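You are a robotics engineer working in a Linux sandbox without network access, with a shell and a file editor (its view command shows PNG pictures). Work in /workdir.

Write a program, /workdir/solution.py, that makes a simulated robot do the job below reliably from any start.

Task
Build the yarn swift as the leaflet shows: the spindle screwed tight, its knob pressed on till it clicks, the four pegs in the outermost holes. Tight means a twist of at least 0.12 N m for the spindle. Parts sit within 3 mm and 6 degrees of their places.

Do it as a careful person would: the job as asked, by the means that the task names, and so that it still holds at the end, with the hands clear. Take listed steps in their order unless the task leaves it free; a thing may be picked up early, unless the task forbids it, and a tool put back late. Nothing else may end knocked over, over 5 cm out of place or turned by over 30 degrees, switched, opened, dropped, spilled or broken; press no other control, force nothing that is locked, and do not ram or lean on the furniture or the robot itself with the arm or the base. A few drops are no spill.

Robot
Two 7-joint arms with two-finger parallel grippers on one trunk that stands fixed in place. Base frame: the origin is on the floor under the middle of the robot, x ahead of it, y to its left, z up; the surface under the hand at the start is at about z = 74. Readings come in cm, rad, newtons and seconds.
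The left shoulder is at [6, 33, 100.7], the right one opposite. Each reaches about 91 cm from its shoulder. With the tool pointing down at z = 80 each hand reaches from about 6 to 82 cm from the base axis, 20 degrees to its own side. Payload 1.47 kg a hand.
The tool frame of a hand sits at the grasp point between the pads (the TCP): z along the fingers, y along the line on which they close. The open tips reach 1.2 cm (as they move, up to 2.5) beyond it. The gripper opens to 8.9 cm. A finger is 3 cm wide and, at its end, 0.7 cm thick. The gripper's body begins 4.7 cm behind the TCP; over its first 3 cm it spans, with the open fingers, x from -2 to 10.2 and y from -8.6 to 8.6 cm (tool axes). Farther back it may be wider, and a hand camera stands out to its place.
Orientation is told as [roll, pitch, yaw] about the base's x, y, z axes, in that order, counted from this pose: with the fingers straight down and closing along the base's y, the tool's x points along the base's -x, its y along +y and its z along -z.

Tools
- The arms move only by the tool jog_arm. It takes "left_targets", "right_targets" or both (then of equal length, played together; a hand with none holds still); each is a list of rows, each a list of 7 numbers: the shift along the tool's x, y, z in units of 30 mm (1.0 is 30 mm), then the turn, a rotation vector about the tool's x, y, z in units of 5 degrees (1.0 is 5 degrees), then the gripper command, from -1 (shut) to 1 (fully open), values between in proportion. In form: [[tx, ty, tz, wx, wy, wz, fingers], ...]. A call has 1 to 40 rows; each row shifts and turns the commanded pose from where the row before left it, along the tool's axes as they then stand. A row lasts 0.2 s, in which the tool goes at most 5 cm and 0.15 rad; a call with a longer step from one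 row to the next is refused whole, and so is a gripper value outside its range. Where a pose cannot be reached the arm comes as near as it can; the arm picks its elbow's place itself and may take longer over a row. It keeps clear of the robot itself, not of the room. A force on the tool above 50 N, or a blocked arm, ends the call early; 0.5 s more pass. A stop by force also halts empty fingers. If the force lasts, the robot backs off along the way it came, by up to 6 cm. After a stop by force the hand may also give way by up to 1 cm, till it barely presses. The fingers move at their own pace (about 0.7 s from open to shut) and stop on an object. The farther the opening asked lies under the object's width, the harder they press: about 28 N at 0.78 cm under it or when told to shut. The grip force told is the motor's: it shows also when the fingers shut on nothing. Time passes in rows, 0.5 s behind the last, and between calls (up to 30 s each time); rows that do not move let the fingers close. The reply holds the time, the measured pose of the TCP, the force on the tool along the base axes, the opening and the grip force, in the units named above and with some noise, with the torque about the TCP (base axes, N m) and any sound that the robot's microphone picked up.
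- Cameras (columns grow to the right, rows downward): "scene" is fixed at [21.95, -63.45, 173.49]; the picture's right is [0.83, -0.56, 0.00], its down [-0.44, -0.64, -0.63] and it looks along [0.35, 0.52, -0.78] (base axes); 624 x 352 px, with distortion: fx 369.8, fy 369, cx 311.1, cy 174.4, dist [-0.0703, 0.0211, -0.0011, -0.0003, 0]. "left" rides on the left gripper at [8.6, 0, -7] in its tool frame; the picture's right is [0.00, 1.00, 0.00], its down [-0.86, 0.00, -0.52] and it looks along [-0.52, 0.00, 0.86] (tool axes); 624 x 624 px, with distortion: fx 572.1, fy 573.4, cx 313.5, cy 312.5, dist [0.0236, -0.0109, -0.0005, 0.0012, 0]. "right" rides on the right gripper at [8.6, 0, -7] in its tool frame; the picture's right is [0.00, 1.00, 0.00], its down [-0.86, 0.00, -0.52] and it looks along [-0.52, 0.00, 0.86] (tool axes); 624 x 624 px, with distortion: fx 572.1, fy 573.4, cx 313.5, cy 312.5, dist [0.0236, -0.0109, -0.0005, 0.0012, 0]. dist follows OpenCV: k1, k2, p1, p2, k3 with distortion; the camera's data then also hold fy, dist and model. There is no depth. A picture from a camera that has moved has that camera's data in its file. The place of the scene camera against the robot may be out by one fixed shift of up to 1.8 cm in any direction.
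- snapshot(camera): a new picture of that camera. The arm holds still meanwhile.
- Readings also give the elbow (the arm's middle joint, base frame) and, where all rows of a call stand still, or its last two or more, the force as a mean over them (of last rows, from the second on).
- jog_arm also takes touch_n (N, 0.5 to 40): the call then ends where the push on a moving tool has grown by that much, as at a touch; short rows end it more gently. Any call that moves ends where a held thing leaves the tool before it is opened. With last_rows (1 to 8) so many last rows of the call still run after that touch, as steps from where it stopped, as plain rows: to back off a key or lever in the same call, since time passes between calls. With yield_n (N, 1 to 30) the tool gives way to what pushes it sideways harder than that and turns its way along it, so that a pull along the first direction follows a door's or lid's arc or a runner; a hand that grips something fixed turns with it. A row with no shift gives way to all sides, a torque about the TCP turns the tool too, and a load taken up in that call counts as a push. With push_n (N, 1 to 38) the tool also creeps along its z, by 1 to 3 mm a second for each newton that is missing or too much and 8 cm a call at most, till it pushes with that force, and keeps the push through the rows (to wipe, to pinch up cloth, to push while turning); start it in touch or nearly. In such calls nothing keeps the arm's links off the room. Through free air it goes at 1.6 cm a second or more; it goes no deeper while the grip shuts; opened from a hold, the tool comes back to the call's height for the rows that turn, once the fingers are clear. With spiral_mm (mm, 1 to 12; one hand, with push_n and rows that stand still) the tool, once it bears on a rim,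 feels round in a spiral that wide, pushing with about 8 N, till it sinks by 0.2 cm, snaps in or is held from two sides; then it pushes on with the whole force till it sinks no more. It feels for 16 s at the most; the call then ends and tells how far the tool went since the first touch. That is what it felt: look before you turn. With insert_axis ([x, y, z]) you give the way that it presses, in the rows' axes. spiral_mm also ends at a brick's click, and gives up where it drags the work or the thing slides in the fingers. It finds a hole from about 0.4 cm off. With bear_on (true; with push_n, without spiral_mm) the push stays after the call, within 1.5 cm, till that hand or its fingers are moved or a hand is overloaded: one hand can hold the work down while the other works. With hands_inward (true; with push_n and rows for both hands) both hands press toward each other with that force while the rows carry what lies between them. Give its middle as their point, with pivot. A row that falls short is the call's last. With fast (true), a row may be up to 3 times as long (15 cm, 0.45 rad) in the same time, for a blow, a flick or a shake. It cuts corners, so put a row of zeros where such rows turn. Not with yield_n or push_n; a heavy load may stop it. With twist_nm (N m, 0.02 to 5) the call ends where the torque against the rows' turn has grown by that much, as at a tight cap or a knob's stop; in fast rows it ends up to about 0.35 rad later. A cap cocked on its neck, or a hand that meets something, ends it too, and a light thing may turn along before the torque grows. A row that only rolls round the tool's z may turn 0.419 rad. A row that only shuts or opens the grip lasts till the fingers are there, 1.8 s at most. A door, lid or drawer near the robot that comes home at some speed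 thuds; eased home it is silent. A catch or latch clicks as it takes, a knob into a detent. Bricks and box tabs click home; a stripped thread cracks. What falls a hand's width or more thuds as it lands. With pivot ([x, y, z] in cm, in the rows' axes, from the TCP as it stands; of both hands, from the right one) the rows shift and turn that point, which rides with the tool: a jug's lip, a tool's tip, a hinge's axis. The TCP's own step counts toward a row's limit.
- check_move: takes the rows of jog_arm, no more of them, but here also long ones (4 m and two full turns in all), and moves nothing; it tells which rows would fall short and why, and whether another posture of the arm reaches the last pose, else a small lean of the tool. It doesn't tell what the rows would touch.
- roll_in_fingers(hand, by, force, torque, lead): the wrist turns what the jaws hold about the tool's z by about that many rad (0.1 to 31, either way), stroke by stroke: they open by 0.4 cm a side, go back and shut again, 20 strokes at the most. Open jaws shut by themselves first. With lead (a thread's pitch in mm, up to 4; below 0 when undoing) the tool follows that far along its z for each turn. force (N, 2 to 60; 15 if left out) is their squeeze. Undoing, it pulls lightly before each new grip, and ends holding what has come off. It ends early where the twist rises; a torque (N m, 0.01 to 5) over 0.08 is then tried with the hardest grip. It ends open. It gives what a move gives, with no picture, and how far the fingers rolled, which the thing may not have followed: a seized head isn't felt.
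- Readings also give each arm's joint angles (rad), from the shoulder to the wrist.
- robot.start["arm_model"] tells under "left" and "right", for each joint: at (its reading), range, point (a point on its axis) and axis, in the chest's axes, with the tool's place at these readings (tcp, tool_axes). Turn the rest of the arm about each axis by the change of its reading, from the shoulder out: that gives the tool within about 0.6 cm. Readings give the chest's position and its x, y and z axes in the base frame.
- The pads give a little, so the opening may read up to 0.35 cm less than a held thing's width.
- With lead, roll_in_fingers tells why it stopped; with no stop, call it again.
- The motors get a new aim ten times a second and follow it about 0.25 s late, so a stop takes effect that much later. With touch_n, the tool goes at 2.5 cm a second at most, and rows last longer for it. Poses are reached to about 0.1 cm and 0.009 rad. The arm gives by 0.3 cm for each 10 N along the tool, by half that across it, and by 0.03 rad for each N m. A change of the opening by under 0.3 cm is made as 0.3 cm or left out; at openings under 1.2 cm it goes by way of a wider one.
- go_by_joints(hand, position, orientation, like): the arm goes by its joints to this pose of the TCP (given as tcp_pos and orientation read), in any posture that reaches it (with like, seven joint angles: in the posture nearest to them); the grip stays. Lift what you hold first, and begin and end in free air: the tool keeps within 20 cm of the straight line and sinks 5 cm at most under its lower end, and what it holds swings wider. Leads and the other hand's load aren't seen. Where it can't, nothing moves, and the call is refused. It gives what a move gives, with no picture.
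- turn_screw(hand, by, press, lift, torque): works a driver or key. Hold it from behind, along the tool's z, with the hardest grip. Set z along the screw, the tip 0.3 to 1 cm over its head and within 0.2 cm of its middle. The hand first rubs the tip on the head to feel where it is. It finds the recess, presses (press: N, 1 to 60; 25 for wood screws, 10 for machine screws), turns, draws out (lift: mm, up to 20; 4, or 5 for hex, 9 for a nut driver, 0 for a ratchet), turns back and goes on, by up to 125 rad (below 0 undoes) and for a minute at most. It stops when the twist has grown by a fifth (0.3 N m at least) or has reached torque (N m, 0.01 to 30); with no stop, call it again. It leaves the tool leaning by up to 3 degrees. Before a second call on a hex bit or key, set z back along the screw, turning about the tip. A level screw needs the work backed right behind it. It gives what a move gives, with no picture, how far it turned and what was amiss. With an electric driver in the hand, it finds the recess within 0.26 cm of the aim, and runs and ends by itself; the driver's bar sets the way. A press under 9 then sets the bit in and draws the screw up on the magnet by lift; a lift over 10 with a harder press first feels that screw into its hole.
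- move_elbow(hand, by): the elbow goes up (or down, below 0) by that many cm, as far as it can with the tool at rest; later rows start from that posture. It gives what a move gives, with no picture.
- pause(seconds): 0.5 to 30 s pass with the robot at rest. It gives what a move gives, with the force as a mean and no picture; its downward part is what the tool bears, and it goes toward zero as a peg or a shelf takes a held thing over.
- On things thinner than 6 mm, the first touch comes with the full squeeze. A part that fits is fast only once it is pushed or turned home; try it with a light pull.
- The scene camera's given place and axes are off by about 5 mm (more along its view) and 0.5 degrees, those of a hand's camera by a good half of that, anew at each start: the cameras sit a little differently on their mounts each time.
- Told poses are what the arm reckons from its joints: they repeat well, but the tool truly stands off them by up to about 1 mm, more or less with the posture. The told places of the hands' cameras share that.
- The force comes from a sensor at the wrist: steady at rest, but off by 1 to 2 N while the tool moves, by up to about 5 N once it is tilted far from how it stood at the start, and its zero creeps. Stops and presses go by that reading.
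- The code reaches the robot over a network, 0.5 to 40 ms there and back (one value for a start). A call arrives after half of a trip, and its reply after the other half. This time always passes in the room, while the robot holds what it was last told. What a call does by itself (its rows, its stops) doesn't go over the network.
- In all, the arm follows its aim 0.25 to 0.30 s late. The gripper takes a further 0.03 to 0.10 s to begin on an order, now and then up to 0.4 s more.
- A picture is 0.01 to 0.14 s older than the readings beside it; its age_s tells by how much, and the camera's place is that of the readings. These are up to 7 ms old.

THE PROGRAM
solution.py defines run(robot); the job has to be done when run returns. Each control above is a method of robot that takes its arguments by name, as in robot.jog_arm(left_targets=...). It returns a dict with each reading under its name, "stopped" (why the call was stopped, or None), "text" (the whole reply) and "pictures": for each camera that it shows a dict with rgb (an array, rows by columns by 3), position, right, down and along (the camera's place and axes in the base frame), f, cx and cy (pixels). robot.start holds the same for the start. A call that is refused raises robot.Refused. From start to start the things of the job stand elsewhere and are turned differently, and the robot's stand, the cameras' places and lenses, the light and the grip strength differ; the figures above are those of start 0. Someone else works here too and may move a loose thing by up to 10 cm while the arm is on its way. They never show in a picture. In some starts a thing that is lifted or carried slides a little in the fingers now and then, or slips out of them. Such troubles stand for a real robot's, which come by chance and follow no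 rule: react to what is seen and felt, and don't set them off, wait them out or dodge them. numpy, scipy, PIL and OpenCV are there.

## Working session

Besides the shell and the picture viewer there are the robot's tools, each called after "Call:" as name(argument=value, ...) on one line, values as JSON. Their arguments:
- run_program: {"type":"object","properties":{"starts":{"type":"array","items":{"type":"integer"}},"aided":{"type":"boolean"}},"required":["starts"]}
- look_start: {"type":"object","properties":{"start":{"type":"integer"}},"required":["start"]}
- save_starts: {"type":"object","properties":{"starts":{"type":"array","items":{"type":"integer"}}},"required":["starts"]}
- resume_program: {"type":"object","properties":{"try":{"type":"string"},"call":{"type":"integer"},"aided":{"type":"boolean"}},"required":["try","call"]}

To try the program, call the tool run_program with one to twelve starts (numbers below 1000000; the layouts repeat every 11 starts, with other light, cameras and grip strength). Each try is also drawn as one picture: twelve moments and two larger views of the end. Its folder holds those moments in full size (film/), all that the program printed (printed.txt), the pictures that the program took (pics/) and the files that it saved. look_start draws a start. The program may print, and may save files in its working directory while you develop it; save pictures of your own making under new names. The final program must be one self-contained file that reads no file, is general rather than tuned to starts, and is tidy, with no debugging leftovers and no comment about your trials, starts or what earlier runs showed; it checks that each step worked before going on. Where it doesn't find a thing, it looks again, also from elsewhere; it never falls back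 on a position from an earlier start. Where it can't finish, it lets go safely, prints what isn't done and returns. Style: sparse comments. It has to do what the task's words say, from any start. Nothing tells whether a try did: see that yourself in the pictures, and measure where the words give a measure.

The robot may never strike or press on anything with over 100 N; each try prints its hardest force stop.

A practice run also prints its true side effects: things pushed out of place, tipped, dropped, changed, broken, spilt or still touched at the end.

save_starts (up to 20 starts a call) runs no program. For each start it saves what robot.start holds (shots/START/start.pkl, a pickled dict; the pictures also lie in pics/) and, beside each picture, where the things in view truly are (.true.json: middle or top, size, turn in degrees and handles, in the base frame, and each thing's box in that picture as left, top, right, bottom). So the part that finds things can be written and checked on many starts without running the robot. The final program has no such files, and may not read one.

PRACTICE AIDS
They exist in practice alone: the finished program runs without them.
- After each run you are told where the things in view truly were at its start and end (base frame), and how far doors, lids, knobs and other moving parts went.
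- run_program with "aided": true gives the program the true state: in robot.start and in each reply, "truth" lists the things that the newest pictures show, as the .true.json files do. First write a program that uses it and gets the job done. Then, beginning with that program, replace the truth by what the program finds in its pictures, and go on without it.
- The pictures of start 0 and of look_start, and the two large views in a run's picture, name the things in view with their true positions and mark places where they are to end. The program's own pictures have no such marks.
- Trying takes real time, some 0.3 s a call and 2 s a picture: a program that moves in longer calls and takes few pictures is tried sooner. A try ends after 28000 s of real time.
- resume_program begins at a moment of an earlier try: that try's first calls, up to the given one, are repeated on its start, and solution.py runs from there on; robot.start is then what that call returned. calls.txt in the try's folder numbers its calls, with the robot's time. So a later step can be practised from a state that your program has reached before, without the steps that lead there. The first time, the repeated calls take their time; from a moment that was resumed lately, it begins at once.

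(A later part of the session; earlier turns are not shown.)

```bash
cd /workdir; cat src/h_cell.py
```

```text
# ---------------------------------------------------------------- keeping track

PARTS = ["foot", "blue arm", "white arm", "cross foot", "peg", "peg", "peg", "peg", "washer", "hub disc", "knob",
         "crank grip", "spindle", "crank pin"]
SHIFT = [0.2, 0.2, 0.025, 1e-4, 1e-4, 1e-4]
IN_HAND = [0.05, 0.03, 0.05, 0.015, 0.03, 0.015]
IN_HOLE = [0.1, 0.1, 0.1, 0.04, 0.04, 0.02]


def overlook(arm, x, y, swivel=0.0, distance=42):
    R = tool_axes(np.pi + swivel * arm.side, (25 if x > 50 else 10) * DEG)
    return Pose([x, y, BOARD_TOP] - R @ CAMERA([0, 0, distance]), R)


def overlooks(arm, swivel=0.0, distance=42):
    """Poses from which the arm's camera covers its half of the table."""
    spots = (70, 50), (70, 28), (70, 6), (45, 6), (45, 28), (45, 50)
    return [overlook(arm, x, y * arm.side, swivel, distance) for x, y in spots]


def showing(views, thing, others):
    """The views that show enough of the thing to judge it."""
    return [view for view in views if len(view.outline(thing, others)[0]) >
            min(150, 0.5 * len(thing.shape.contour(thing.pose.local(view.pose.p))[0]))]


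def sweep(things, views, turns, about, shifts, others=()):
    """The best score and motion of the things as one body, among all these turns about a point and shifts."""
    trials = []
    for R in turns:
        motion = Pose().turned(R, about)
        moved = [thing.at(motion @ thing.pose) for thing in things]
        scores = merit(sum(evidence(thing, shifts, view, moved + list(others)) for thing in moved for view in views))
        trials.append((scores.max(), motion.moved(shifts[np.argmax(scores)])))
    return max(trials, key=lambda trial: trial[0])


def move(things, motion):
    for thing in things:
        thing.pose = motion @ thing.pose


def grid(one, other, reach, step):
    steps = np.arange(-round(reach / step), round(reach / step) + 1) * step
    return np.array([a * one + b * other for a in steps for b in steps])


class Cell:
    """The two arms and what is known of the things on the table."""

    def __init__(self, robot):
        self.robot, self.reading, self.heard = robot, robot.start, ""
        self.arms = [Arm(self, name) for name in ("left", "right")]
        self.parts = [Thing(kind, Pose([*TABLE_MIDDLE, TABLE])) for kind in PARTS]
        self.things, self.lost, self.refuted = [], list(self.parts), []
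        self.foot = self.parts[0]
        self.base, self.rotor = [self.foot], []

    @property
    def free(self):
        """The parts that lie about."""
        taken = self.base + self.rotor + [arm.held for arm in self.arms]
        return [thing for thing in self.things if thing.loose and thing not in taken]

    def but(self, *things):
        return [thing for thing in self.things if thing not in things]

    @property
    def nearest_arm(self):
        return min(self.arms, key=lambda arm: norm(self.foot.pose.p - arm.chain.shoulder))

    def make_way_for(self, arm):
        for other in self.arms:
            if other is not arm and other.pose.gap(other.rest)[0] > 5:
                other.glide(other.rest)

    def lose(self, thing):
        self.things.remove(thing)
        self.lost.append(thing)

    def survey(self):
        for arm in self.arms:
            arm.jump(arm.rest)
        views = []
        for arm in self.arms:
            pictures = []
            for pose in overlooks(arm):
                arm.travel(pose, OPEN)
                pictures.append(arm.picture())
                if len(pictures) == 1:
                    fingers = [arm.view(pictures[0])]
                    for opening in 6.6, 4.4, 2.2:
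                        arm.fingers(opening)
                        fingers.append(arm.view())
                    arm.mount = camera_mount(fingers)
            arm.tint = white_balance([arm.view(picture) for picture in pictures])
            views += [arm.view(picture) for picture in pictures]
        self.things += find_board(views)
        register(views, self.things)
        self.seek(views, SURE)
        self.search(views)

    def seek(self, views, least):
        """Takes the lost parts back among the known things as far as the pictures show them."""
        for thing in list(self.lost):
            if thing.station and thing.station.entry and self.on_station(thing, views) > least:
                self.lost.remove(thing)
                self.things.append(thing)
        for kind in sorted({thing.kind for thing in self.lost}, key=PARTS.index):
            wanted = [thing for thing in self.lost if thing.kind == kind]
            for found in find(kind, views, self.things, len(wanted), least, self.refuted):
                thing = min(wanted, key=lambda thing: norm(thing.middle - found.middle))
                thing.pose, thing.entry, thing.station = found.pose, 0.0, None
                wanted.remove(thing)
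                self.lost.remove(thing)
                self.things.append(thing)

    def search(self, views=()):
        """Looks for the lost parts, first around their last places, then all over the table and from other sides."""
        views = list(views)
        for swivel, distance in [(0.0, 42)][len(views):] + [(0.7, 36), (-0.7, 39)]:
            spots = [(arm, pose) for arm in self.arms for pose in overlooks(arm, swivel, distance)
                     if self.lost and arm.reaches(*stack([pose]), self.things)[0] and arm.room([pose], self.things)[0] > 1]
            spots.sort(key=lambda spot: norm(spot[1](CAMERA([0, 0, distance])) - self.lost[0].middle))
            for batch in spots[:3], spots[3:]:
                if not self.lost:
                    return
                for arm, pose in sorted(batch, key=lambda spot: spot[0].name):
                    arm.travel(pose, OPEN)
                    views.append(arm.view())
                    register(views[-1:], self.things)
                self.follow_swift(views[-len(batch):])
                self.review(views[-len(batch):])
                self.seek(views, SURE)
            self.seek(views, LIKELY)
        if self.lost:
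            raise Trouble(f"the {self.lost[0].kind} is nowhere to be seen")

    def on_station(self, thing, views):
        """Fits a part to the pictures on the way into its station; returns how well they agree."""
        station, others, trials = thing.station, self.but(thing), []
        heights = np.arange(0, station.entry + 0.3, 0.1)[:, None] * Z
        for shifts in heights, (heights[:, None] + grid(X, Y, 0.45, 0.15)).reshape(-1, 3):
            trial = thing.at(station.pose)
            if trials or agreement(trial, views, others) < SURE:
                trial.pose = best_shift(trial, shifts, views, others)[1]
            fit([trial], views, IN_HOLE, (8, 5, 3), others)
            trials.append((agreement(trial, views, others), trial.pose))
            if trials[-1][0] > SURE:
                break
        quality, pose = max(trials, key=lambda pair: pair[0])
        if quality > LIKELY:
            thing.pose, thing.entry = pose, max(station.mouth[2] - pose.p[2], 0.01)
        return quality

    def follow_swift(self, views):
        """Brings the base, which may slide, and the rotor, which turns on it, up to date; False if they are gone."""
        def refit():
            fit(group, views, [play, play, 0.005, 1e-4, 1e-4, 0.05], (14, 9, 6, 4, 3), self.things, Pose(self.foot.pose.p))
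            sums = sum(close_evidence(thing, views, self.things) for thing in group[:2])
            return merit(sums) if sums[1] > 70 and sums[3] > 15 else 1.0

        for group, play in (self.base, 0.3), (self.rotor, 0.003):
            if self.foot in self.things and group:
                hub, before = self.foot.pose.p, group[0].pose
                quality = refit()
                if quality < 0.4:
                    span, shifts = (45, grid(X, Y, 11, 0.35)) if group is self.base else (90, np.zeros((1, 3)))
                    turns = [turn(Z * yaw * DEG) for yaw in np.arange(-span, span + 1, 1.5)]
                    score, motion = sweep(group[:2], views, turns, hub, shifts, self.base if group is self.rotor else ())
                    fitted = group[0].pose
                    move(group, motion)
                    swept = refit() if score > LIKELY else 0.0
                    if swept < max(quality + 0.15, 0.45):
                        move(group, (fitted if quality > 0.2 else before) @ group[0].pose.inv())
                        if quality < 0.2:
                            return False
                if group is self.base:
                    move(self.rotor, Pose(self.foot.pose.p - hub))
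        return True

    def review(self, views, focus=None):
        """Checks the free parts in view against the pictures; those that are not where they were count as lost."""
        for thing in self.free:
            steep = [view for view in views if view.commands(thing.middle)]
            seeing = views if thing is focus else showing(steep, thing, self.things)
            if seeing and (thing is focus or agreement(thing, seeing, self.things) < 0.4):
                before = thing.at(thing.pose)
                refit = shifted if thing.kind == "knob" else settled
                quality = self.on_station(thing, seeing) if thing.entry else refit(thing, seeing, self.things)
                if quality < (0.4 if thing is focus else LIKELY):
                    thing.pose = before.pose
                    self.refuted.append(before)
                    self.lose(thing)

    def check_hold(self, arm, view):
        """Corrects how the part sits in the fingers by the picture, and blanks the part out of it."""
        pads, views = view.tool @ Pose([0, 0, finger_reach(arm.span) - 0.7]), [view.shaded()]
        trials, slides = [], grid(pads.R[:, 0], pads.axis, 2, 0.1)
        for doubt, tilts in (0.0, []), (0.14, [0]), (0.24, range(-45, 46, 3)):
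            trial = arm.held.at(view.tool @ arm.hold)
            if tilts:
                move([trial], sweep([trial], views, [turn(pads.R[:, 1] * tilt * DEG) for tilt in tilts], pads.p, slides)[1])
            fit([trial], views, IN_HAND, (8, 5, 3), frame=pads)
            trials.append((agreement(trial, views) - doubt, trial))
            if trials[-1][0] > 0.65 or tilts and trial.kind == "knob":
                break
        thing = max(trials, key=lambda pair: pair[0])[1]
        arm.hold = view.tool.inv() @ thing.pose
        view.open = view.open * (1 - cv2.dilate(view.silhouettes([thing]), disc(4)))

    def correct(self, arm, views, things, reaches, window=None):
        """Shifts the arm's reckoning, and the views with it, so that the things lie where they are known to."""
        copies = [thing.at(thing.pose) for thing in things]
        point = arm.pose.p if window is None else window
        parts = [(view if window is None else view.around(window, 3.0)).shaded() for view in views]
        shift = point - fit(copies, parts, SHIFT, reaches, copies + self.but(arm.held, *things), Pose(point))(point)
        arm.offset = arm.offset + shift
        for view in views:
            view.pose = view.pose.moved(shift)

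    def beside(self, arm, hover, opening):
        """A pose for a second picture: to one side of the hover pose, and higher than a standing peg."""
        things, poses = self.but(arm.held), []
        balls = arm.balls(None if arm.held else round(opening, 1))
        for side, up in itertools.product((8, -8, 5, -5), (0, 3)):
            pose = hover.back(2).moved(side * hover.R[:, 1])
            while (pose(balls[:, :3])[:, 2] - balls[:, 3]).min() < ABOVE_PEGS:
                pose = pose.back(0.5).moved(0.15 * Z)
            poses.append(pose.back(up))
        p, R = stack(poses)
        costs = strain(arm, p, R) + np.repeat([0, 0, 1.5, 1.5], 2) + np.tile([0, 0.7], 4) + 0.01 * norm(p - arm.pose.p)
        costs[(clearance(placed(balls, p, R), balls[:, 3], things) < 1.2) | ~arm.reaches(p, R, things)] = np.inf
        return poses[np.argmin(costs)] if np.isfinite(costs.min()) else hover.back(3)

    def look(self, arm, poses, opening=None):
        """Takes pictures from the poses and squares the arm's reckoning with the things that lie still."""
        views = []
        for pose in poses:
            arm.travel(pose, opening)
            views.append(arm.view())
            if arm.held:
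                self.check_hold(arm, views[-1])
        arm.offset = np.zeros(3)
        self.correct(arm, views, self.but(arm.held, *self.base, *self.rotor), (10, 6, 4, 3))
        return views

    def overview(self, arm):
        """Pictures of the whole swift from above."""
        x, y, _ = self.foot.pose.p
        views = self.look(arm, [overlook(arm, x + 3, y + side * arm.side) for side in (8, -6)])
        if not self.follow_swift(views):
            raise Trouble("the swift is not to be seen")
        return views

    def inspect(self, arm, poses, opening=None, focus=None):
        """Takes close pictures and brings the things up to date with them."""
        views = self.look(arm, poses, opening)
        if not self.follow_swift([view.shaded() for view in views]):
            self.overview(arm)
            raise Moved("the swift has moved")
        self.review([view.shaded() for view in views], focus)
        self.seek(views, SURE)
        return views

    def examine(self, knob):
        """Looks at the knob from three sides to tell which way it faces."""
        options = []
        for lean, arm in itertools.product((0, 15 * DEG, 30 * DEG), self.arms):
            outward = knob.middle - arm.chain.shoulder
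            frames = [tool_axes(np.arctan2(outward[1], outward[0]) + np.pi, lean) @ turn(Z * roll) for roll in (-2, 0, 2)]
            poses = [Pose(knob.middle - R @ CAMERA([0, 0, 26]), R) for R in frames]
            p, R = stack(poses)
            good = np.isfinite(strain(arm, p, R)) & arm.reaches(p, R, self.things) & (arm.room(poses, self.things, OPEN) > 1)
            options.append((good.sum() - lean - 0.01 * norm(outward), arm, list(itertools.compress(poses, good))))
        _, arm, poses = max(options, key=lambda option: option[0])
        if poses:
            views = self.inspect(arm, poses, OPEN, knob)
            if knob in self.things:
                knob.pose = knob_facing(knob, [view.shaded() for view in views], self.but(knob))
```

```bash
cd /workdir; cat src/i_job.py
```

```text
# ---------------------------------------------------------------- handling

PROBES = [np.zeros(3)] + [radius * heading(i * np.pi / 3 + 3.5 * radius) for radius in (0.17, 0.32) for i in (0, 2, 4, 1, 3, 5)]
STOUT = ("washer", "blue arm", "white arm", "hub disc")


def liking(marks):
    """A cost for tool poses close to marked ones: (arm, pose, cost) each."""
    def favour(arm, p, R):
        return sum(cost * ((norm(p - pose.p) < 0.8) & (np.sum(R * pose.R, (1, 2)) > 2.975))
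                   for other, pose, cost in marks if other is arm)
    return favour


def close(a, b):
    return a.gap(b) @ np.array([1, 8]) < 2.2


def sits(thing, station):
    off = thing.pose.p - station.pose.p
    if not station.entry:
        return thing.station is station
    return norm(off[:2]) < 0.5 and off[2] < 0.28 and angle(thing.pose.axis, station.pose.axis) < 6 * DEG


class Handler(Cell):
    """Picks parts up, sets them down, and clears up after what goes wrong."""

    def __init__(self, robot):
        super().__init__(robot)
        self.moving, self.patience = [], 20

    def insist(self, step):
        """Repeats a step until it tells that it is done."""
        for _ in range(14):
            try:
                self.recover()
                if step():
                    return
            except Trouble as trouble:
                self.patience -= 1
                if self.patience < 0:
                    raise
                print(f"Trying again: {trouble}.")
        raise Trouble("a step failed time and again")

    def recover(self):
        """Empties the hands and finds what is lost."""
        for arm in self.arms:
            if arm.held:
                self.leave(arm, self.refuge(arm))
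        self.search()

    def refuge(self, arm):
        """Where the held part can be put down; if the fingers reach past it, from a little above the table."""
        spots = waypoints(arm.held, self.things)
        for lift in 0, 0.5, 1.2, 2.5:
            stations = [Station(spot.support, spot.local.moved(lift * Z), spot.entry, spot.cost) for spot in spots
                        if not lift or spot.support.kind == "board"]
            costs = [self.stance(arm, station)[0] + station.cost + 3 * (station.entry > 0) for station in stations]
            if np.isfinite(min(costs, default=np.inf)):
                return stations[np.argmin(costs)]
        raise Trouble(f"there is no place to put the {arm.held.kind} down")

    def approach(self, arm, tool, width, focus=None):
        hover = tool.back(HOVER)
        self.inspect(arm, [self.beside(arm, hover, width + SPARE), hover], width + SPARE, focus)

    def grip(self, arm, tool, width, kind):
        """Closes in from the hover pose and shuts the fingers."""
        if abs(arm.opening - width - SPARE) > 0.05:
            arm.fingers(width + SPARE)
        arm.settle(tool.back(HOVER), 0.08)
        for _ in range(2):
            if arm.feel(tool, 3.5):
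                if norm(arm.pose.p - tool.p) > 0.4:
                    arm.run(line(arm.pose, tool.back(HOVER)))
                    raise Trouble(f"the fingers met something on their way to the {kind}")
                arm.run([arm.pose.moved(0.1 * Z)])
                break
            if norm(arm.pose.p - tool.p) < 0.08:
                break
        arm.span = width
        arm.fingers(0)
        if abs(arm.read("width") - width) > 0.2 + 0.05 * width:
            self.release(arm)
            raise Trouble(f"the fingers did not close on the {kind} as planned")

    def release(self, arm):
        arm.held = None
        arm.fingers(arm.span + SPARE)
        arm.run(line(arm.pose, arm.pose.back(HOVER), 1.0))

    def take(self, route, failed):
        """Picks the part up; returns the arm and the station to bring it to, or None if it has to be planned anew."""
        thing, looked = route.thing, []
        if thing.kind == "knob" and not thing.entry:
            self.examine(thing)
        for _ in range(5):
            if self.lost or any(sits(thing, goal) for goal in route.goals):
                return None
            choice = route.first_move(liking(failed + looked))
            if choice is None:
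                return self.unblock(route)
            arm, tool, grip, station = choice
            width = route.grips.widths[grip]
            if looked and looked[0][0] is arm and close(looked[0][1], tool):
                break
            self.approach(arm, tool, width, thing)
            looked = [(arm, tool, -1.5)]
        else:
            raise Trouble(f"the {thing.kind} does not keep still")
        failed.append((arm, tool, 1.5))
        self.grip(arm, tool, width, thing.kind)
        arm.held, arm.hold = thing, route.grips.poses[grip].inv().moved(arm.pose.local(tool.p) * [1, 0, 1])
        entry, origin, thing.entry, thing.station = thing.entry, thing.station, 0.0, None
        if arm.feel(arm.pose.moved((entry + 2.5) * Z), 8, 0.5):
            arm.feel(tool)
            thing.entry, thing.station = entry, origin
            self.release(arm)
            raise Trouble(f"the {thing.kind} does not come free")
        self.heard = ""
        return arm, station

    def stance(self, arm, station, favour=None):
        """The cost and the tool's pose for setting the held part down at the station."""
        grips = Grips([arm.hold.inv()], [arm.span], [0])
        stances = Stances([arm], arm.held, grips, station.pose, station.entry, self.things, favour, ease=0.2)
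        return stances.costs[0, 0], stances.tool(0, 0)

    def aim(self, arm, station):
        """Brings the held part over the station; returns the tool's pose that seats it, by close pictures."""
        thing, looked, above = arm.held, [], (station.entry + 1.0) * Z
        for _ in range(5):
            cost, tool = self.stance(arm, station, liking(looked))
            if not np.isfinite(cost) or self.in_the_way(thing.at(station.pose), 0.1):
                raise Trouble(f"there is no room to set the {thing.kind} down")
            if looked and close(looked[0][1], tool):
                return tool
            try:
                views = self.inspect(arm, [self.beside(arm, tool.moved(above), None), tool.moved(above)])
            except Moved:
                looked = []
                continue
            if thing.shape.round and station.support.kind != "board" and station.support not in self.base:
                self.correct(arm, views, [station.support], (6, 4, 3), station.mouth)
            looked = [(arm, tool, -3.0)]
        raise Trouble(f"the {thing.kind}'s place does not keep still")

    def leave(self, arm, station):
        """Sets the held part down at the station and looks whether it stays there."""
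        thing = arm.held
        for count in (4, 7) if thing.kind == "knob" else (4, 7, 13):
            seat = self.aim(arm, station)
            if self.insert(arm, seat, station.entry, PROBES[:count if station.entry and thing.kind not in STOUT else 1]):
                thing.station, thing.entry = station, station.entry
                self.release(arm)
                self.inspect(arm, [arm.pose], focus=thing)
                return
        raise Trouble(f"the {thing.kind} does not go in")

    def insert(self, arm, seat, entry, probes):
        """Lowers the held part to its seat; where it bears on a rim, feels for the hole around that place."""
        def left():
            return arm.pose.p[2] - seat.p[2]

        rim = entry
        for probe in probes:
            top, mouth, bottom = (seat.moved(probe + height * Z) for height in (rim + 0.35, max(entry - 0.35, 0), -0.15))
            arm.settle(top)
            arm.follow(line(arm.pose, mouth, 0.13) + line(mouth, bottom, 0.25), touch_n=3)
            if entry and arm.held.kind in STOUT:
                for _ in range(3):
                    before = left()
                    if before > 0.25:
                        arm.feel(arm.pose.moved(-(before + 0.1) * Z), 6, 0.2)
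                    if left() > max(before - 0.15, 0.35):
                        arm.follow([], 3, push_n=4, spiral_mm=3, insert_axis=(-Z @ arm.pose.R).tolist())
                        break
            elif 0.25 < left() < entry - 0.2:
                arm.feel(arm.pose.moved(-(left() + 0.1) * Z), 3, 0.15)
            if left() < (max(0.25, 0.3 * entry) if entry else 0.6):
                return True
            rim = max(left(), entry)
            arm.run(line(arm.pose, arm.pose.moved((rim + 0.35 - left()) * Z)))
        return False

    def in_the_way(self, ghost, margin):
        return [thing for thing in self.free if thing not in self.moving and footprint_gap(ghost, thing) < margin and
                thing.pose(thing.shape.points)[:, 2].max() > ghost.pose(ghost.shape.points)[:, 2].min() - 0.3]

    def bring(self, thing, goals):
        """Moves a part until the pictures show it at one of the goals."""
        routes, failed = [], []

        def step():
            if any(sits(thing, goal) for goal in goals):
                return True
            if len(goals) == 1:
                self.clear(thing, goals[0])
            route = routes.pop() if routes else Route(self.arms, thing, goals, self.things)
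            taken = self.take(route, failed)
            if taken:
                self.leave(*taken)
                routes.append(route)
            return False

        self.moving.append(thing)
        try:
            self.insist(step)
        finally:
            self.moving.remove(thing)

    def park(self, thing):
        self.bring(thing, waypoints(thing, self.things))

    def clear(self, part, goal):
        """Parks the parts that are where this one is to go, or that it would put out of reach."""
        ghost, others = part.at(goal.pose), self.but(part)
        for thing in self.free:
            if thing in self.moving or footprint_gap(ghost, thing) > 6:
                continue
            if part.shape.round:
                hinders = thing in self.in_the_way(ghost, 0.5)
            else:
                grips = grips_of(thing.kind)
                now, then = ((Stances(self.arms, thing, grips, thing.pose, thing.entry, room).costs + grips.costs).min()
                             for room in (others, others + [ghost]))
                hinders = footprint_gap(ghost, thing) < 0.7 or then > now + 2
            if hinders:
                self.park(thing)

    def unblock(self, route):
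        """Moves aside a part that keeps the hands from the route's part."""
        thing, ends = route.thing, [route.thing, route.thing.at(route.goals[0].pose)]
        neighbours = sorted((other for other in self.free if other not in self.moving),
                            key=lambda other: min(footprint_gap(end, other) for end in ends))
        for count in range(1, min(len(neighbours), 4) + 1):
            for aside in [neighbours[count - 1:count], neighbours[:count]][:count]:
                if Route(self.arms, thing, route.goals, self.but(*aside)).first_move():
                    return self.park(aside[-1])
        raise Trouble(f"no way was found to handle the {thing.kind}")


# ---------------------------------------------------------------- the job

class Builder(Handler):
    def __init__(self, robot):
        super().__init__(robot)
        foot, blue, white, cross_foot, *self.pegs, washer, hub_disc, knob, crank_grip, spindle, crank_pin = self.parts
        self.spindle, self.knob, self.facing = spindle, knob, None
        self.places = {
            cross_foot: Station(foot, level([0, 0, 0], np.pi / 2), 2.4),
            spindle: Station(foot, Pose([0, 0, 0.4]), 2.0),
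            washer: Station(spindle, Pose([0, 0, 3.2]), 4.5),
            blue: Station(spindle, level([0, 0, 3.97], np.pi / 4), 3.7),
            white: Station(blue, level([0, 0, 0], -np.pi / 2), 3.7),
            hub_disc: Station(spindle, Pose([0, 0, 5.77]), 1.9),
            knob: Station(spindle, Pose([0, 0, 6.7]), 1.0),
            **{peg: Station(bar, Pose([side * PEG_HOLE, 0, 0.3]), 1.5)
               for peg, (bar, side) in zip(self.pegs, [(white, -1), (white, 1), (blue, 1), (blue, -1)])},
            crank_pin: Station(white, Pose([CRANK_HOLE, 0, 0.3]), 1.5),
            crank_grip: Station(crank_pin, Pose([0, 0, 2.1]), 4.1),
        }

    @property
    def missing(self):
        return [thing for thing in self.places if thing not in self.base + self.rotor]

    def build(self):
        self.survey()
        if np.sin(self.foot.pose.yaw) > 0:
            self.foot.pose = self.foot.pose @ level([0, 0, 0], np.pi)
        self.facing = self.foot.pose.yaw
        self.assemble()

    def assemble(self):
        for _ in range(3):
            while self.missing:
                self.mount(self.missing[0])
            self.insist(self.true_up)
            if not self.missing:
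                return
        raise Trouble("parts keep leaving their places")

    def mount(self, thing):
        if thing is self.spindle:
            self.insist(self.tighten)
        elif thing is self.knob:
            self.insist(self.press)
        else:
            thing = self.easiest_peg(thing) if thing in self.pegs else thing
            self.bring(thing, [self.places[thing]])
        for arm in self.arms:
            arm.balked.clear()
        thing.station = self.places[thing]
        thing.pose = thing.station.pose
        (self.rotor if thing.kind == "blue arm" or thing.station.support in self.rotor else self.base).append(thing)

    def easiest_peg(self, first):
        """Gives the first peg's hole to the free peg that is easiest to bring there."""
        def effort(peg):
            direct = Route(self.arms, peg, [self.places[first]], self.things, direct=True)
            direct.first_move()
            return min(direct.cost, FAIR + HOP) + 0.01 * norm(peg.middle - self.places[first].mouth)

        best = min((peg for peg in self.pegs if peg in self.free), key=effort, default=first)
        self.places[first], self.places[best] = self.places[best], self.places[first]
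        return best

    def tighten(self):
        """Runs the spindle down by its collar, stroke by stroke, and proves the twist with a slow last stroke."""
        def collar(yaw):
            return Pose(self.foot.pose.p + 5.35 * Z, tool_axes(outward + np.pi + yaw))

        def stroke(count, step, twist):
            arm.settle(collar(2.1), 0.06)
            arm.fingers(0)
            if abs(arm.read("width") - 3.0) > 0.35:
                arm.fingers(4.6)
                raise Trouble("the fingers did not close on the spindle's collar")
            path = [arm.pose @ level([0, 0, 0], step * max(i, 0)) for i in range(-3, count + 1)]
            stopped = arm.follow(path, push_n=7, twist_nm=twist)
            arm.fingers(4.6)
            arm.run([collar(yaw) for yaw in np.linspace(wrap(arm.pose.yaw - collar(0).yaw), 2.1, 16)])
            return "torque" in (stopped or "")

        spindle, seat, arm = self.spindle, self.places[self.spindle], self.nearest_arm
        fresh = spindle.station is not seat
        if fresh:
            self.bring(spindle, [Station(self.foot, Pose([0, 0, 1.15]), 1.25)])
        outward = np.arctan2(*(self.foot.pose.p - arm.chain.shoulder)[1::-1])
        hover = collar(2.1).back(HOVER)
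        self.inspect(arm, [self.beside(arm, hover, 4.6), hover], 4.6, spindle)
        if self.lost or not close(hover, collar(2.1).back(HOVER)):
            return False
        arm.settle(collar(2.1).back(HOVER), 0.08)
        if arm.feel(collar(2.1)):
            raise Trouble("the fingers met something on their way to the collar")
        spindle.station = seat
        snug = any(stroke(*((14, 0.3) if fresh and i < 5 else (35, 0.12)), 0.09) for i in range(12))
        tight = snug and stroke(36, 0.0175, 0.19)
        arm.run(line(arm.pose, collar(2.1).back(HOVER)))
        self.inspect(arm, [self.beside(arm, hover, 4.6), hover], 4.6, spindle)
        if not (tight and spindle in self.things and sits(spindle, seat)):
            raise Trouble("the spindle is not yet tight on its seat")
        return True

    def press(self):
        """Sets the knob on the spindle's tip and presses it with the shut fingertips until it clicks."""
        def clicked():
            return "snap" in self.heard or "click" in self.heard

        knob, seat = self.knob, self.places[self.knob]
        self.bring(knob, [Station(self.spindle, Pose([0, 0, 6.85]), 0.85)])
        grips = Grips([Pose([0, 0, 2.3 + finger_reach(0)], tool_axes(0))], [0.0], [0])
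        stances = Stances(self.arms, knob, grips, seat.pose, 1.0, self.things)
        best, hub = np.argmin(stances.costs[:, 0]), seat.pose.p
        arm, tool = self.arms[best], stances.tool(best, 0)
        self.inspect(arm, [tool.back(3)], 0.0, knob)
        if self.lost:
            return False
        tool = tool.moved(seat.pose.p - hub)
        arm.settle(tool.back(1.2), 0.08)
        if not arm.feel(tool.back(-0.3), 3, 0.25):
            arm.run(line(arm.pose, tool.back(HOVER)))
            raise Trouble("the knob is not under the fingertips")
        for force in 16, 24, 32, 38:
            if not clicked():
                arm.follow([], 10, push_n=force, yield_n=2)
        arm.follow(line(arm.pose, arm.pose.back(HOVER)))
        arm.run(line(arm.pose, tool.back(HOVER)))
        if not clicked():
            raise Trouble("the knob did not click")
        return True

    def true_up(self):
        """Looks the swift over: takes back what has left its place, and turns base and rotor as the leaflet shows."""
        views = [view.shaded() for view in self.overview(self.nearest_arm)]
        for thing in self.rotor[2:]:
            before = thing.pose
            if showing(views, thing, self.things) and not (self.on_station(thing, views) > LIKELY and sits(thing, thing.station)):
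                self.rotor.remove(thing)
                self.lose(thing)
            thing.pose = before
        if self.missing:
            return True
        blue, cross_foot = self.rotor[0], self.base[1]
        for group, bar, off, most in ((self.base + self.rotor, cross_foot, self.foot.pose.yaw - self.facing, 5 * DEG),
                                      (self.rotor, blue, blue.pose.yaw - self.places[blue].pose.yaw, 4 * DEG)):
            if abs(wrap(off)) > most and self.swivel(group, bar, -wrap(off)):
                return False
        return True

    def swivel(self, group, bar, by):
        """Turns the base or the rotor about the spindle by one of its bars, if that can be gripped."""
        grips = grips_of(bar.kind)
        stances = Stances(self.arms, bar, grips, bar.pose, 0.0, self.things)
        costs = stances.costs + grips.costs
        best, grip = np.unravel_index(np.argmin(costs), costs.shape)
        if not np.isfinite(costs.min()):
            return False
        arm, hold = self.arms[best], bar.pose.inv() @ stances.tool(best, grip)
        self.approach(arm, bar.pose @ hold, grips.widths[grip])
        self.grip(arm, bar.pose @ hold, grips.widths[grip], bar.kind)
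        start, hub, by = arm.pose, self.foot.pose.p, np.clip(by, -0.5, 0.5)
        arm.follow([start.turned(turn(Z * yaw), hub) for yaw in np.linspace(0, by, int(abs(by) / 0.03) + 3)], touch_n=10)
        move(group, Pose().turned(turn(Z * wrap(arm.pose.yaw - start.yaw)), hub))
        self.release(arm)
        return True

    def withdraw(self):
        """Puts down what the hands hold and takes them out of the way."""
        for arm in self.arms:
            with contextlib.suppress(Trouble):
                if arm.held:
                    self.recover()
            with contextlib.suppress(Trouble):
                if arm.held:
                    arm.feel(arm.pose.moved(-25 * Z), 3)
                    self.release(arm)
        with contextlib.suppress(Trouble):
            self.make_way_for(None)


def run(robot):
    builder = Builder(robot)
    try:
        builder.build()
        print("The yarn swift is built.")
    except Trouble as trouble:
        undone = ", ".join(thing.kind for thing in builder.missing) or "the last look at the swift"
        print(f"Stopped: {trouble}. Not done: {undone}.")
    builder.withdraw()
```

```bash
cd /workdir; cat dev/rp.py dev/lg.py dev/wrap.py; cat dev/sum.py; ls runs/026_start24 | head; ls runs/026_start24/pics | wc -l
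```

```text
import json
exec(open('/workdir/dev/lib.py').read()); exec(open('/workdir/dev/model1.py').read()); exec(open('/workdir/dev/restore.py').read())
class FakeRobot:
    start={'chest position':[0,0,100.71],'chest axes':np.eye(3).tolist(),'arm_model':MODEL}
    for h in('left','right'): start.update({h+'_tcp_pos':[50,0,100],h+'_orientation':[0,0,0],h+'_width':8.9})
class Rp:
    def __init__(s,run):
        s.dir=glob.glob(f'/workdir/runs/{run:03d}_*')[0] if isinstance(run,int) else run; s.S=pickle.load(open(s.dir+'/states.pkl','rb'))
        F=sorted((int(os.path.basename(f).split('_')[0]),f[:-5]) for f in glob.glob(s.dir+'/pics/*.json') if 'scene' not in f and 'true' not in f)
        F=[f for k,f in F if k]; N=[int(l.split()[0]) for l in open(s.dir+'/calls.txt') if 'snapshot' in l]
        s.pics=dict(zip(N[::-1],F[::-1])); len(N)!=len(F) and print('pics',len(N),len(F))
    def state(s,n): return [x for x in s.S if x['n']<=n][-1]
    def cell(s,n): return restore(Builder(FakeRobot),s.state(n))
    def view(s,n,shift=False):
        f=s.pics[n]; d=json.load(open(f+'.json')); d['rgb']=cv2.imread(f+'.png')[...,::-1]
        st=[x for x in s.S if x['n']>=n][0]; a=st['arms'][f.endswith('right')]
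        v=View(d,a['width'],Pose(*a['mount']),a['tint']); v.hand=int(f.endswith('right'))
        if shift: v.pose=v.pose.moved(a['offset'])
        return v
def drawm(v,things,s=1,box=None):
    w=copy.copy(v); w.image=v.image*np.where(v.open[...,None]>0,1,np.float32([.75,.75,1]))+np.where(v.open[...,None]>0,0,np.float32([0,0,25]))
    return draw(w,things,s,box)
import sys,glob,re
d=glob.glob(f'/workdir/runs/{sys.argv[1]}*')[0]
for r in sys.argv[2:]:
  a,b=map(int,r.split('-'))
  for l in open(d+'/log.txt'):
    if l.startswith('#') and a<=int(l.split()[0][1:])<=b:
        w=l.split(); l=' '.join([w[0]]+w[2:]); l=re.sub(r"jog_arm \w+ ","",l).replace("'touch_n': ","t").replace('[ ','[').replace(' ]',']'); l=re.sub(r" origin \[[^\]]*\]","",l); print(l[:150])


# ================= dev wrapper =================
import pickle, time, traceback
np.set_printoptions(precision=2, suppress=True, linewidth=200)
_Q = open('q.txt', 'w'); _T = open('text.txt', 'w'); _L = open('log.txt', 'w'); _REC = []; _S = dict(n=0, truth={}, t0=time.time(), pics=0)
NAMES={'cross foot':'cross foot','glide washer':'washer','blue swift arm':'blue arm','white swift arm':'white arm','hub disc':'hub disc','skein peg':'peg','crank pin':'crank pin','crank grip':'crank grip','spindle':'spindle','spindle knob':'knob','swift foot':'foot'}
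def _log(*a): print(f"#{_S['n']} {time.time()-_S['t0']:.0f}s", *a, file=_L, flush=True)
def _tr(thing):
    c = [t for t in _S.get('last') or [] if NAMES.get(t['name']) == thing.kind]
    if not c: return ''
    t = min(c, key=lambda t: norm(t['centre'] - thing.middle))
    return f" |err {thing.middle - t['centre']} tilt {angle(thing.pose.axis, Z)/DEG:.1f}/{t['tilt']}" + ('' if thing.shape.round else f" dyaw {wrap(thing.pose.yaw/DEG - t['yaw'], 180):.1f}")
class _Robot:
    def __init__(s, r): s.r, s.start, s.Refused = r, r.start, r.Refused
    def __getattr__(s, name):
        def f(**k):
            r = getattr(s.r, name)(**k); _S['n'] += 1
            if name == 'snapshot':
                _S['last'] = r.get('truth'); _S['pics'] += 1
                for t in r.get('truth') or []:
                    key = t['name']; old = _S['truth'].setdefault(key, [])
                    if not any(norm(np.array(t['centre']) - c) < 1.0 for c in old): old.append(np.array(t['centre'])); _S['pics'] > 18 and _log('   truth', key, t['centre'], 'tilt', t['tilt'])
            else:
                h = k.get('hand') or ('left' if 'left_targets' in k else 'right')
                opts = {a: b for a, b in k.items() if a.endswith('_n') or a.endswith('_nm')}
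                snd = {a: b for a, b in r.items() if 'sound' in a.lower() and b}
                if (r['stopped'] or opts or snd) and not (set(opts) == {'touch_n'} and opts['touch_n'] > 3 and not r['stopped']) or _S.get('verbose'):
                    _log('    ', name, h, len(k.get(h + '_targets', [])), opts, (r['stopped'] or '').replace('stopped in ', '').replace('(left hand)', '').replace('(right hand)', '').replace('the force on the tool changed by as much as was asked', 'TOUCH')[:50].split('; the comm')[0], 'p', np.array(r[h + '_tcp_pos']), 'F', np.array(r[h + '_contact_force']), 'T', np.round(r[h + '_torque'], 3).tolist(), 'w', r[h + '_width'], snd or '')
                print(_S['n'], h, *r[h + '_joint angles'], *r[h + '_tcp_pos'], *r[h + '_orientation'], *r[h + '_elbow'], file=_Q, flush=True)
                extra = [l for l in r['text'].split('\n') if not l.startswith(('left_', 'right_', 'chest', 'clock', 'left joints', 'right joints', 'stopped in row', 'the left tool went', 'the right tool went'))]
                if extra: print(_S['n'], *extra, file=_T, flush=True)
                for word in ('heard', 'short'):
                    if word in r['text']: _log('    TEXT', r['text'][max(0, r['text'].index(word) - 60):r['text'].index(word) + 140].replace('\n', ' '))
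            return r
        return f
def _wrap(cls, name, before=None, after=None):
    old = getattr(cls, name)
    def f(*a, **k):
        x = before and before(*a, **k)
        try: r = old(*a, **k)
        except Trouble as t:
            if not hasattr(t, 'seen'): t.seen = 1; _log('TROUBLE in', name, ':', t)
            raise
        after and after(r, x, *a, **k)
        return r
    setattr(cls, name, f)
def _state(c):
    ix = lambda t: c.parts.index(t)
    return dict(n=_S['n'], fixed=[(t.kind, t.pose.p, t.pose.R) for t in c.things if not t.loose], parts=[(t.pose.p, t.pose.R, t.entry, t.station and (t.station.support.kind, t.station.support.pose.p, t.station.local.p, t.station.local.R, t.station.entry)) for t in c.parts], lost=[ix(t) for t in c.lost], base=[ix(t) for t in c.base], facing=c.facing, places={ix(t): (ix(s.support), s.local.p) for t, s in c.places.items()}, rotor=[ix(t) for t in c.rotor], reading={k: v for k, v in c.reading.items() if k.startswith(('left_', 'right_'))},
        arms=[dict(mount=(a.mount.p, a.mount.R), tint=a.tint, offset=a.offset, opening=a.opening, span=a.span, width=a.width, held=a.held and ix(a.held), hold=a.hold and (a.hold.p, a.hold.R)) for a in c.arms])
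def _rec(c, tag): _REC.append(dict(_state(c), tag=tag)); pickle.dump(_REC, open('states.pkl', 'wb'))
def _lean(t): return f"lean{angle(t.axis,-Z)/DEG:.0f}{'u' if t.R[2,0]>0 else 'd'} yaw{np.arctan2(-t.R[1,0],-t.R[0,0])/DEG:.0f}"
def _after_inspect(views, x, c, arm, poses, opening=None, focus=None):
    _rec(c, 'inspect')
    _log('  inspect', arm.name, len(poses), 'offset', arm.offset, (f"{focus.kind} q{agreement(focus, views, c.things):.2f} at {focus.middle}" + _tr(focus)) if focus else 'foot' + _tr(c.foot), 'LOST ' + str([t.kind for t in c.lost]) if c.lost else '')
def _before_hold(c, arm, view): return arm.hold, view.open
def _after_hold(r, x, c, arm, view):
    m = arm.held.shape.middle; d = turn_of(arm.hold.R @ x[0].R.T) / DEG; v = view.shaded(); v.open = x[1]; t = arm.held.at(view.tool @ arm.hold)
    _log('  hold', arm.held.kind, 'mid', arm.hold(m) - x[0](m), 'origin', arm.hold.p - x[0].p, 'rot', d.round(1), f'q{agreement(t, [v]):.2f}', _tr(t))
_wrap(Cell, 'inspect', None, _after_inspect)
_wrap(Cell, 'check_hold', _before_hold, _after_hold)
_wrap(Cell, 'correct', lambda c, arm, *a: arm.offset, lambda r, x, c, arm, v, t, re, w=None: w is not None and _log('  aim shift', arm.offset - x))
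_wrap(Cell, 'lose', lambda c, t: _log('  LOSE', t.kind, t.middle))
_wrap(Cell, 'seek', lambda c, v, l: list(c.lost), lambda r, x, c, v, l: [_log('  FOUND', t.kind, t.middle, f'tilt {angle(t.pose.axis, Z)/DEG:.0f} q{agreement(t, v, c.things):.2f}') for t in x if t not in c.lost])
_wrap(Cell, 'survey', None, lambda r, x, c: _rec(c, 'survey'))
_wrap(Route, 'first_move', None, lambda r, x, ro, f=None: f and _log('  plan', ro.thing.kind, r and f"{ro.cost:.1f} {r[0].name} w{ro.grips.widths[r[2]]} c{ro.grips.costs[r[2]]:.1f} {_lean(r[1])} -> {r[3].support.kind} {'goal' if r[3] in ro.goals else 'via'}"))
_wrap(Builder, 'bring', lambda c, t, g: (_log('BRING', t.kind, t.middle, len(g)), _rec(c, 'bring ' + t.kind)))
_wrap(Builder, 'take', None, lambda r, x, c, ro, f: r and _log('  taken w', r[0].read('width'), 'grip', r[0].read('grasp_force')))
_wrap(Builder, 'leave', lambda c, a, s: None)
_wrap(Builder, 'insert', lambda c, arm, seat, e, p: _log('  insert', _lean(seat), 'told seat', seat.p - arm.offset), lambda r, x, c, arm, seat, e, p: _log('  inserted' if r else '  NOT IN', 'off', arm.pose.p - seat.p))
_wrap(Builder, 'tighten', lambda c: (_log('TIGHTEN'), _rec(c, 'tighten')))
_wrap(Builder, 'press', lambda c, *a: (_log('PRESS'), _rec(c, 'press')))
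_wrap(Builder, 'true_up', lambda c: (_log('TRUE UP'), _rec(c, 'true up')), lambda r, x, c: _log('  trued', r, 'foot', c.foot.pose.p, f'{c.foot.pose.yaw/DEG:.1f} facing {c.facing/DEG:.1f} rotor {c.rotor[0].pose.yaw/DEG:.1f}', [t.kind for t in c.missing]))
_wrap(Cell, 'overview', None, lambda r, x, c, a: _rec(c, 'overview'))
_wrap(Builder, 'swivel', lambda c, g, b, by: _log('SWIVEL', b.kind, by / DEG))
_wrap(Builder, 'grip', None)
_wrap(Builder, 'refuge', None, lambda r, x, c, a: _log('  REFUGE', r.support.kind, r.pose.p))
_wrap(Cell, 'examine', None, lambda r, x, c, k: (_rec(c, 'examine'), _log('  EXAMINED', k.middle, _tr(k))))
_wrap(Arm, 'glide', None)
_wrap(Builder, 'recover', lambda c: time.time() - _S['t0'] > 5000 and 1 / 0)
_run = run
def run(robot):
    try: _run(_Robot(robot))
    except Exception: print(traceback.format_exc()[-1200:]); _log(traceback.format_exc())
    _log('END', 'pics', _S['pics'], 'cpu', round(time.process_time())); print('calls', _S['n'], 'real', round(time.time() - _S['t0']), 'cpu', round(time.process_time()))
import sys,glob,re
for a in sys.argv[1:]:
  for d in sorted(glob.glob(f'/workdir/runs/{a}*')):
    print('==',d.split('/')[-1]); steps=[""]; probes=0; out=[]; last=''
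    for l in open(d+'/log.txt'):
        w=l.split(); l=l.rstrip()
        if len(w)<3 or not l.startswith('#'): out.append(l[:150]); continue
        if w[2]=='BRING': kind=l.split('BRING ')[1].split(' [')[0]; steps.append(f"{kind.replace(' ','_')}{w[0]}")
        elif w[2]=='plan' and l.endswith('via') and not steps[-1].endswith('v'): steps[-1]+='v'
        elif w[2]=='insert': probes=0
        elif w[2]=='jog_arm' and "'touch_n': 3}" in l: probes+=1
        elif w[2]=='jog_arm' and "'push_n': 4" in l: steps[-1]+='s'
        elif w[2]=='jog_arm' and "'push_n': 7" in l: steps[-1]+='t' if 'torque' not in l else 'T'
        elif w[2]=='inserted': steps[-1]+=f'/{probes}' if probes>1 else ''
        elif w[2]=='hold':
            m=re.findall(r'\[([^\]]*)\]',l); 
            if max(abs(float(x)) for x in m[0].split())>.15 or max(abs(float(x)) for x in m[2].split())>3: out.append(l[:150])
        elif w[2] in('TROUBLE','LOSE','NOT','REFUGE','EXAMINED','SWIVEL','trued','END','Traceback') or w[2]=='FOUND' and int(w[0][1:])>39 or w[2]=='TEXT' and 'snap' not in l:
            k=' '.join(w[2:])
            if w[2]=='TEXT': k='TEXT '+l[l.find('heard') if 'heard' in l else l.find('short')-60:][:110]
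            if k!=last: out.append(w[0]+' '+(w[1]+' ' if w[2]=='END' else '')+k[:130])
            last=k
        elif w[2]=='TEXT': steps[-1]+='!'
    print(' '.join(steps)); print('\n'.join(out[:45]))
calls.txt
film
film.png
log.txt
pics
printed.txt
q.txt
solution.py
states.pkl
text.txt
392
```

```bash
cd /workdir; cat dev/t14.py; cat dev/build.py; python3 dev/lg.py 026_start24 75-125 | cut -c1-220
```

```text
exec(open('/workdir/dev/rp.py').read())
run=int(sys.argv[1]); R=Rp(run); prev=None; c=None; last=0
want=set(map(int,sys.argv[2:]))
for k,st in enumerate(R.S):
    if st['tag']!='inspect': continue
    ns=sorted(n for n in R.pics if last<n<=st['n'] and n>39)[-2:]; last=st['n']
    if len(ns)==2 and ns[1]-ns[0]>2: ns=ns[1:]
    if want and st['n'] not in want: continue
    c=restore(Builder(FakeRobot),st); before=restore(Builder(FakeRobot),R.S[k-1]); t0=time.time()
    vs=[R.view(n) for n in ns]; a=c.arms[vs[0].hand]; out=f"#{st['n']} {a.name[0]}{len(ns)} lean{angle(vs[0].tool.axis,-Z)/DEG:.0f}"
    if a.held:
        for v in vs:
            h=a.hold; o=v.open; c.check_hold(a,v); w=v.shaded(); w.open=o; m=a.held.shape.middle
            out+=f" hold {a.held.kind} q{agreement(a.held.at(v.tool@a.hold),[w]):.2f} d{norm(a.hold(m)-h(m)):.2f} r{a.hold.gap(h)[1]/DEG:.1f}"
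    a.offset=np.zeros(3); c.correct(a,vs,c.but(a.held,*c.base,*c.rotor),(10,6,4,3)); sv=[v.shaded() for v in vs]
    ok=c.follow_swift(sv)
    q=[f'{merit(s):.2f}({s[1]:.0f},{s[3]:.0f})' for g in (c.base,c.rotor) if g for s in [sum(close_evidence(t,sv,c.things) for t in g[:2])]]
    lost=list(c.lost); c.review(sv)
    print(out,'off',a.offset,ok,'raw foot',(c.foot.pose.p-a.offset)[:2],f'{c.foot.pose.yaw/DEG:.1f}',*q,[t.kind for t in c.lost if t not in lost] or '',f'{time.time()-t0:.1f}s')
import glob,sys,pickle,base64
args=sys.argv[1:]
s=''.join(open(f).read() for f in sorted(glob.glob('/workdir/src/*.py')))
for f in args:
    if ':' in f:
        run,n=f.split(':'); n=int(n); d=glob.glob(f'/workdir/runs/{run}*')[0]
        st=[x for x in pickle.load(open(d+'/states.pkl','rb')) if x['n']<=n][-1]; print('state',st['n'],st['tag'])
        s+=open('/workdir/dev/restore.py').read()+open('/workdir/dev/model1.py').read()+f'''
import base64
_ST=pickle.loads(base64.b64decode({base64.b64encode(pickle.dumps(st))!r}))
def resumed(robot):
    _S['n']={n}; _S['pics']=50
    robot.start=dict(robot.pause(seconds=0.5),arm_model=MODEL)
    return restore(Builder(robot),_ST)
'''
    else: s+=open(f'/workdir/dev/{f}.py').read()
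compile(s,'solution.py','exec'); open('/workdir/solution.py','w').write(s); print(len(s.splitlines()),'lines')
#77 4 {t3} row 4 : TOUCH p [39.65 -4.51 76.87] F [0. -0.2 -0.1] T [0.03, 0.02, 0.0] w 1.37
#77 inserted off [0.05 0. -0.03]
#81 truth spindle [38.1, -3.0, 75.2] tilt 103
#81 inspect left 1 offset [-0.07 -0. 0.] spindle q0.72 at [37.99 -2.93 75.28] |err [-0.11 0.07 0.08] tilt 103.0/103
#81 plan spindle 3.8 right w1.4 c1.5 lean53u yaw-45 -> foot goal
#86 inspect right 2 offset [-0.1 -0.04 0.] spindle q0.73 at [37.99 -2.93 75.27] |err [-0.11 0.07 0.07] tilt 103.0/103
#86 plan spindle 2.3 right w1.4 c1.5 lean53u yaw-45 -> foot goal
#88 12 {t3.5} row 12 : TOUCH p [40.01 -4.83 76.88] F [0.2 -0.2 0.3] T [0.03, 0.03, 0.01] w 2.28
#91 taken w 1.37 grip 25.9
#94 truth spindle [59.0, -11.4, 89.4] tilt 1
#94 hold spindle mid [-0.02 0.02 -0.01] rot [-0.4 -0.3 0.4] q0.55 |err [-0.03 0.17 0.16] tilt 0.8/1
#96 truth spindle [65.0, -3.1, 81.9] tilt 1
#96 hold spindle mid [0. 0. -0.01] rot [0. 0.3 -0.1] q0.50 |err [0.02 0.17 0.26] tilt 0.5/1
#96 inspect right 2 offset [-0.1 -0.07 -0.01] foot |err [-0.08 0.56 0.03] tilt 0.0/0 dyaw -0.6
#96 insert lean50d yaw106 told seat [65.71 -4.59 82.19]
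#99 11 {t3} row 4 : TOUCH p [65.73 -4.62 83.65] F [-0.1 -0.3 0.8] T [-0.01, -0.01, 0.0] w 1.37
#105 13 {t3} row 7 : TOUCH p [65.91 -4.51 83.64] F [0.1 -0.2 0.4] T [0.04, 0.01, 0.01] w 1.37
#109 13 {t3} row 6 : TOUCH p [65.55 -4.51 83.62] F [0. -0.1 0.3] T [0.03, 0.0, 0.0] w 1.37
#112 12 {t3} row 6 : TOUCH p [65.82 -4.75 83.64] F [0.2 0.1 0.6] T [-0.02, 0.0, 0.03] w 1.37
#113 NOT IN off [0.1 -0.15 1.74]
#115 hold spindle mid [0. -0. -0.01] rot [0.1 0.1 -0.1] q0.54 |err [-0.11 0.21 0.15] tilt 0.1/0
#117 hold spindle mid [0. -0. -0.01] rot [0.1 0.2 -0.1] q0.50 |err [0.01 0.2 0.22] tilt 0.3/0
#117 inspect right 2 offset [-0.09 0.01 -0.01] foot |err [-0.08 0.66 0.03] tilt 0.0/0 dyaw -0.2
#117 insert lean50d yaw105 told seat [65.7 -4.57 82.18]
#122 11 {t3} row 5 : TOUCH p [65.71 -4.54 83.63] F [0.2 0.2 0.4] T [-0.04, -0.02, 0.01] w 1.37
```

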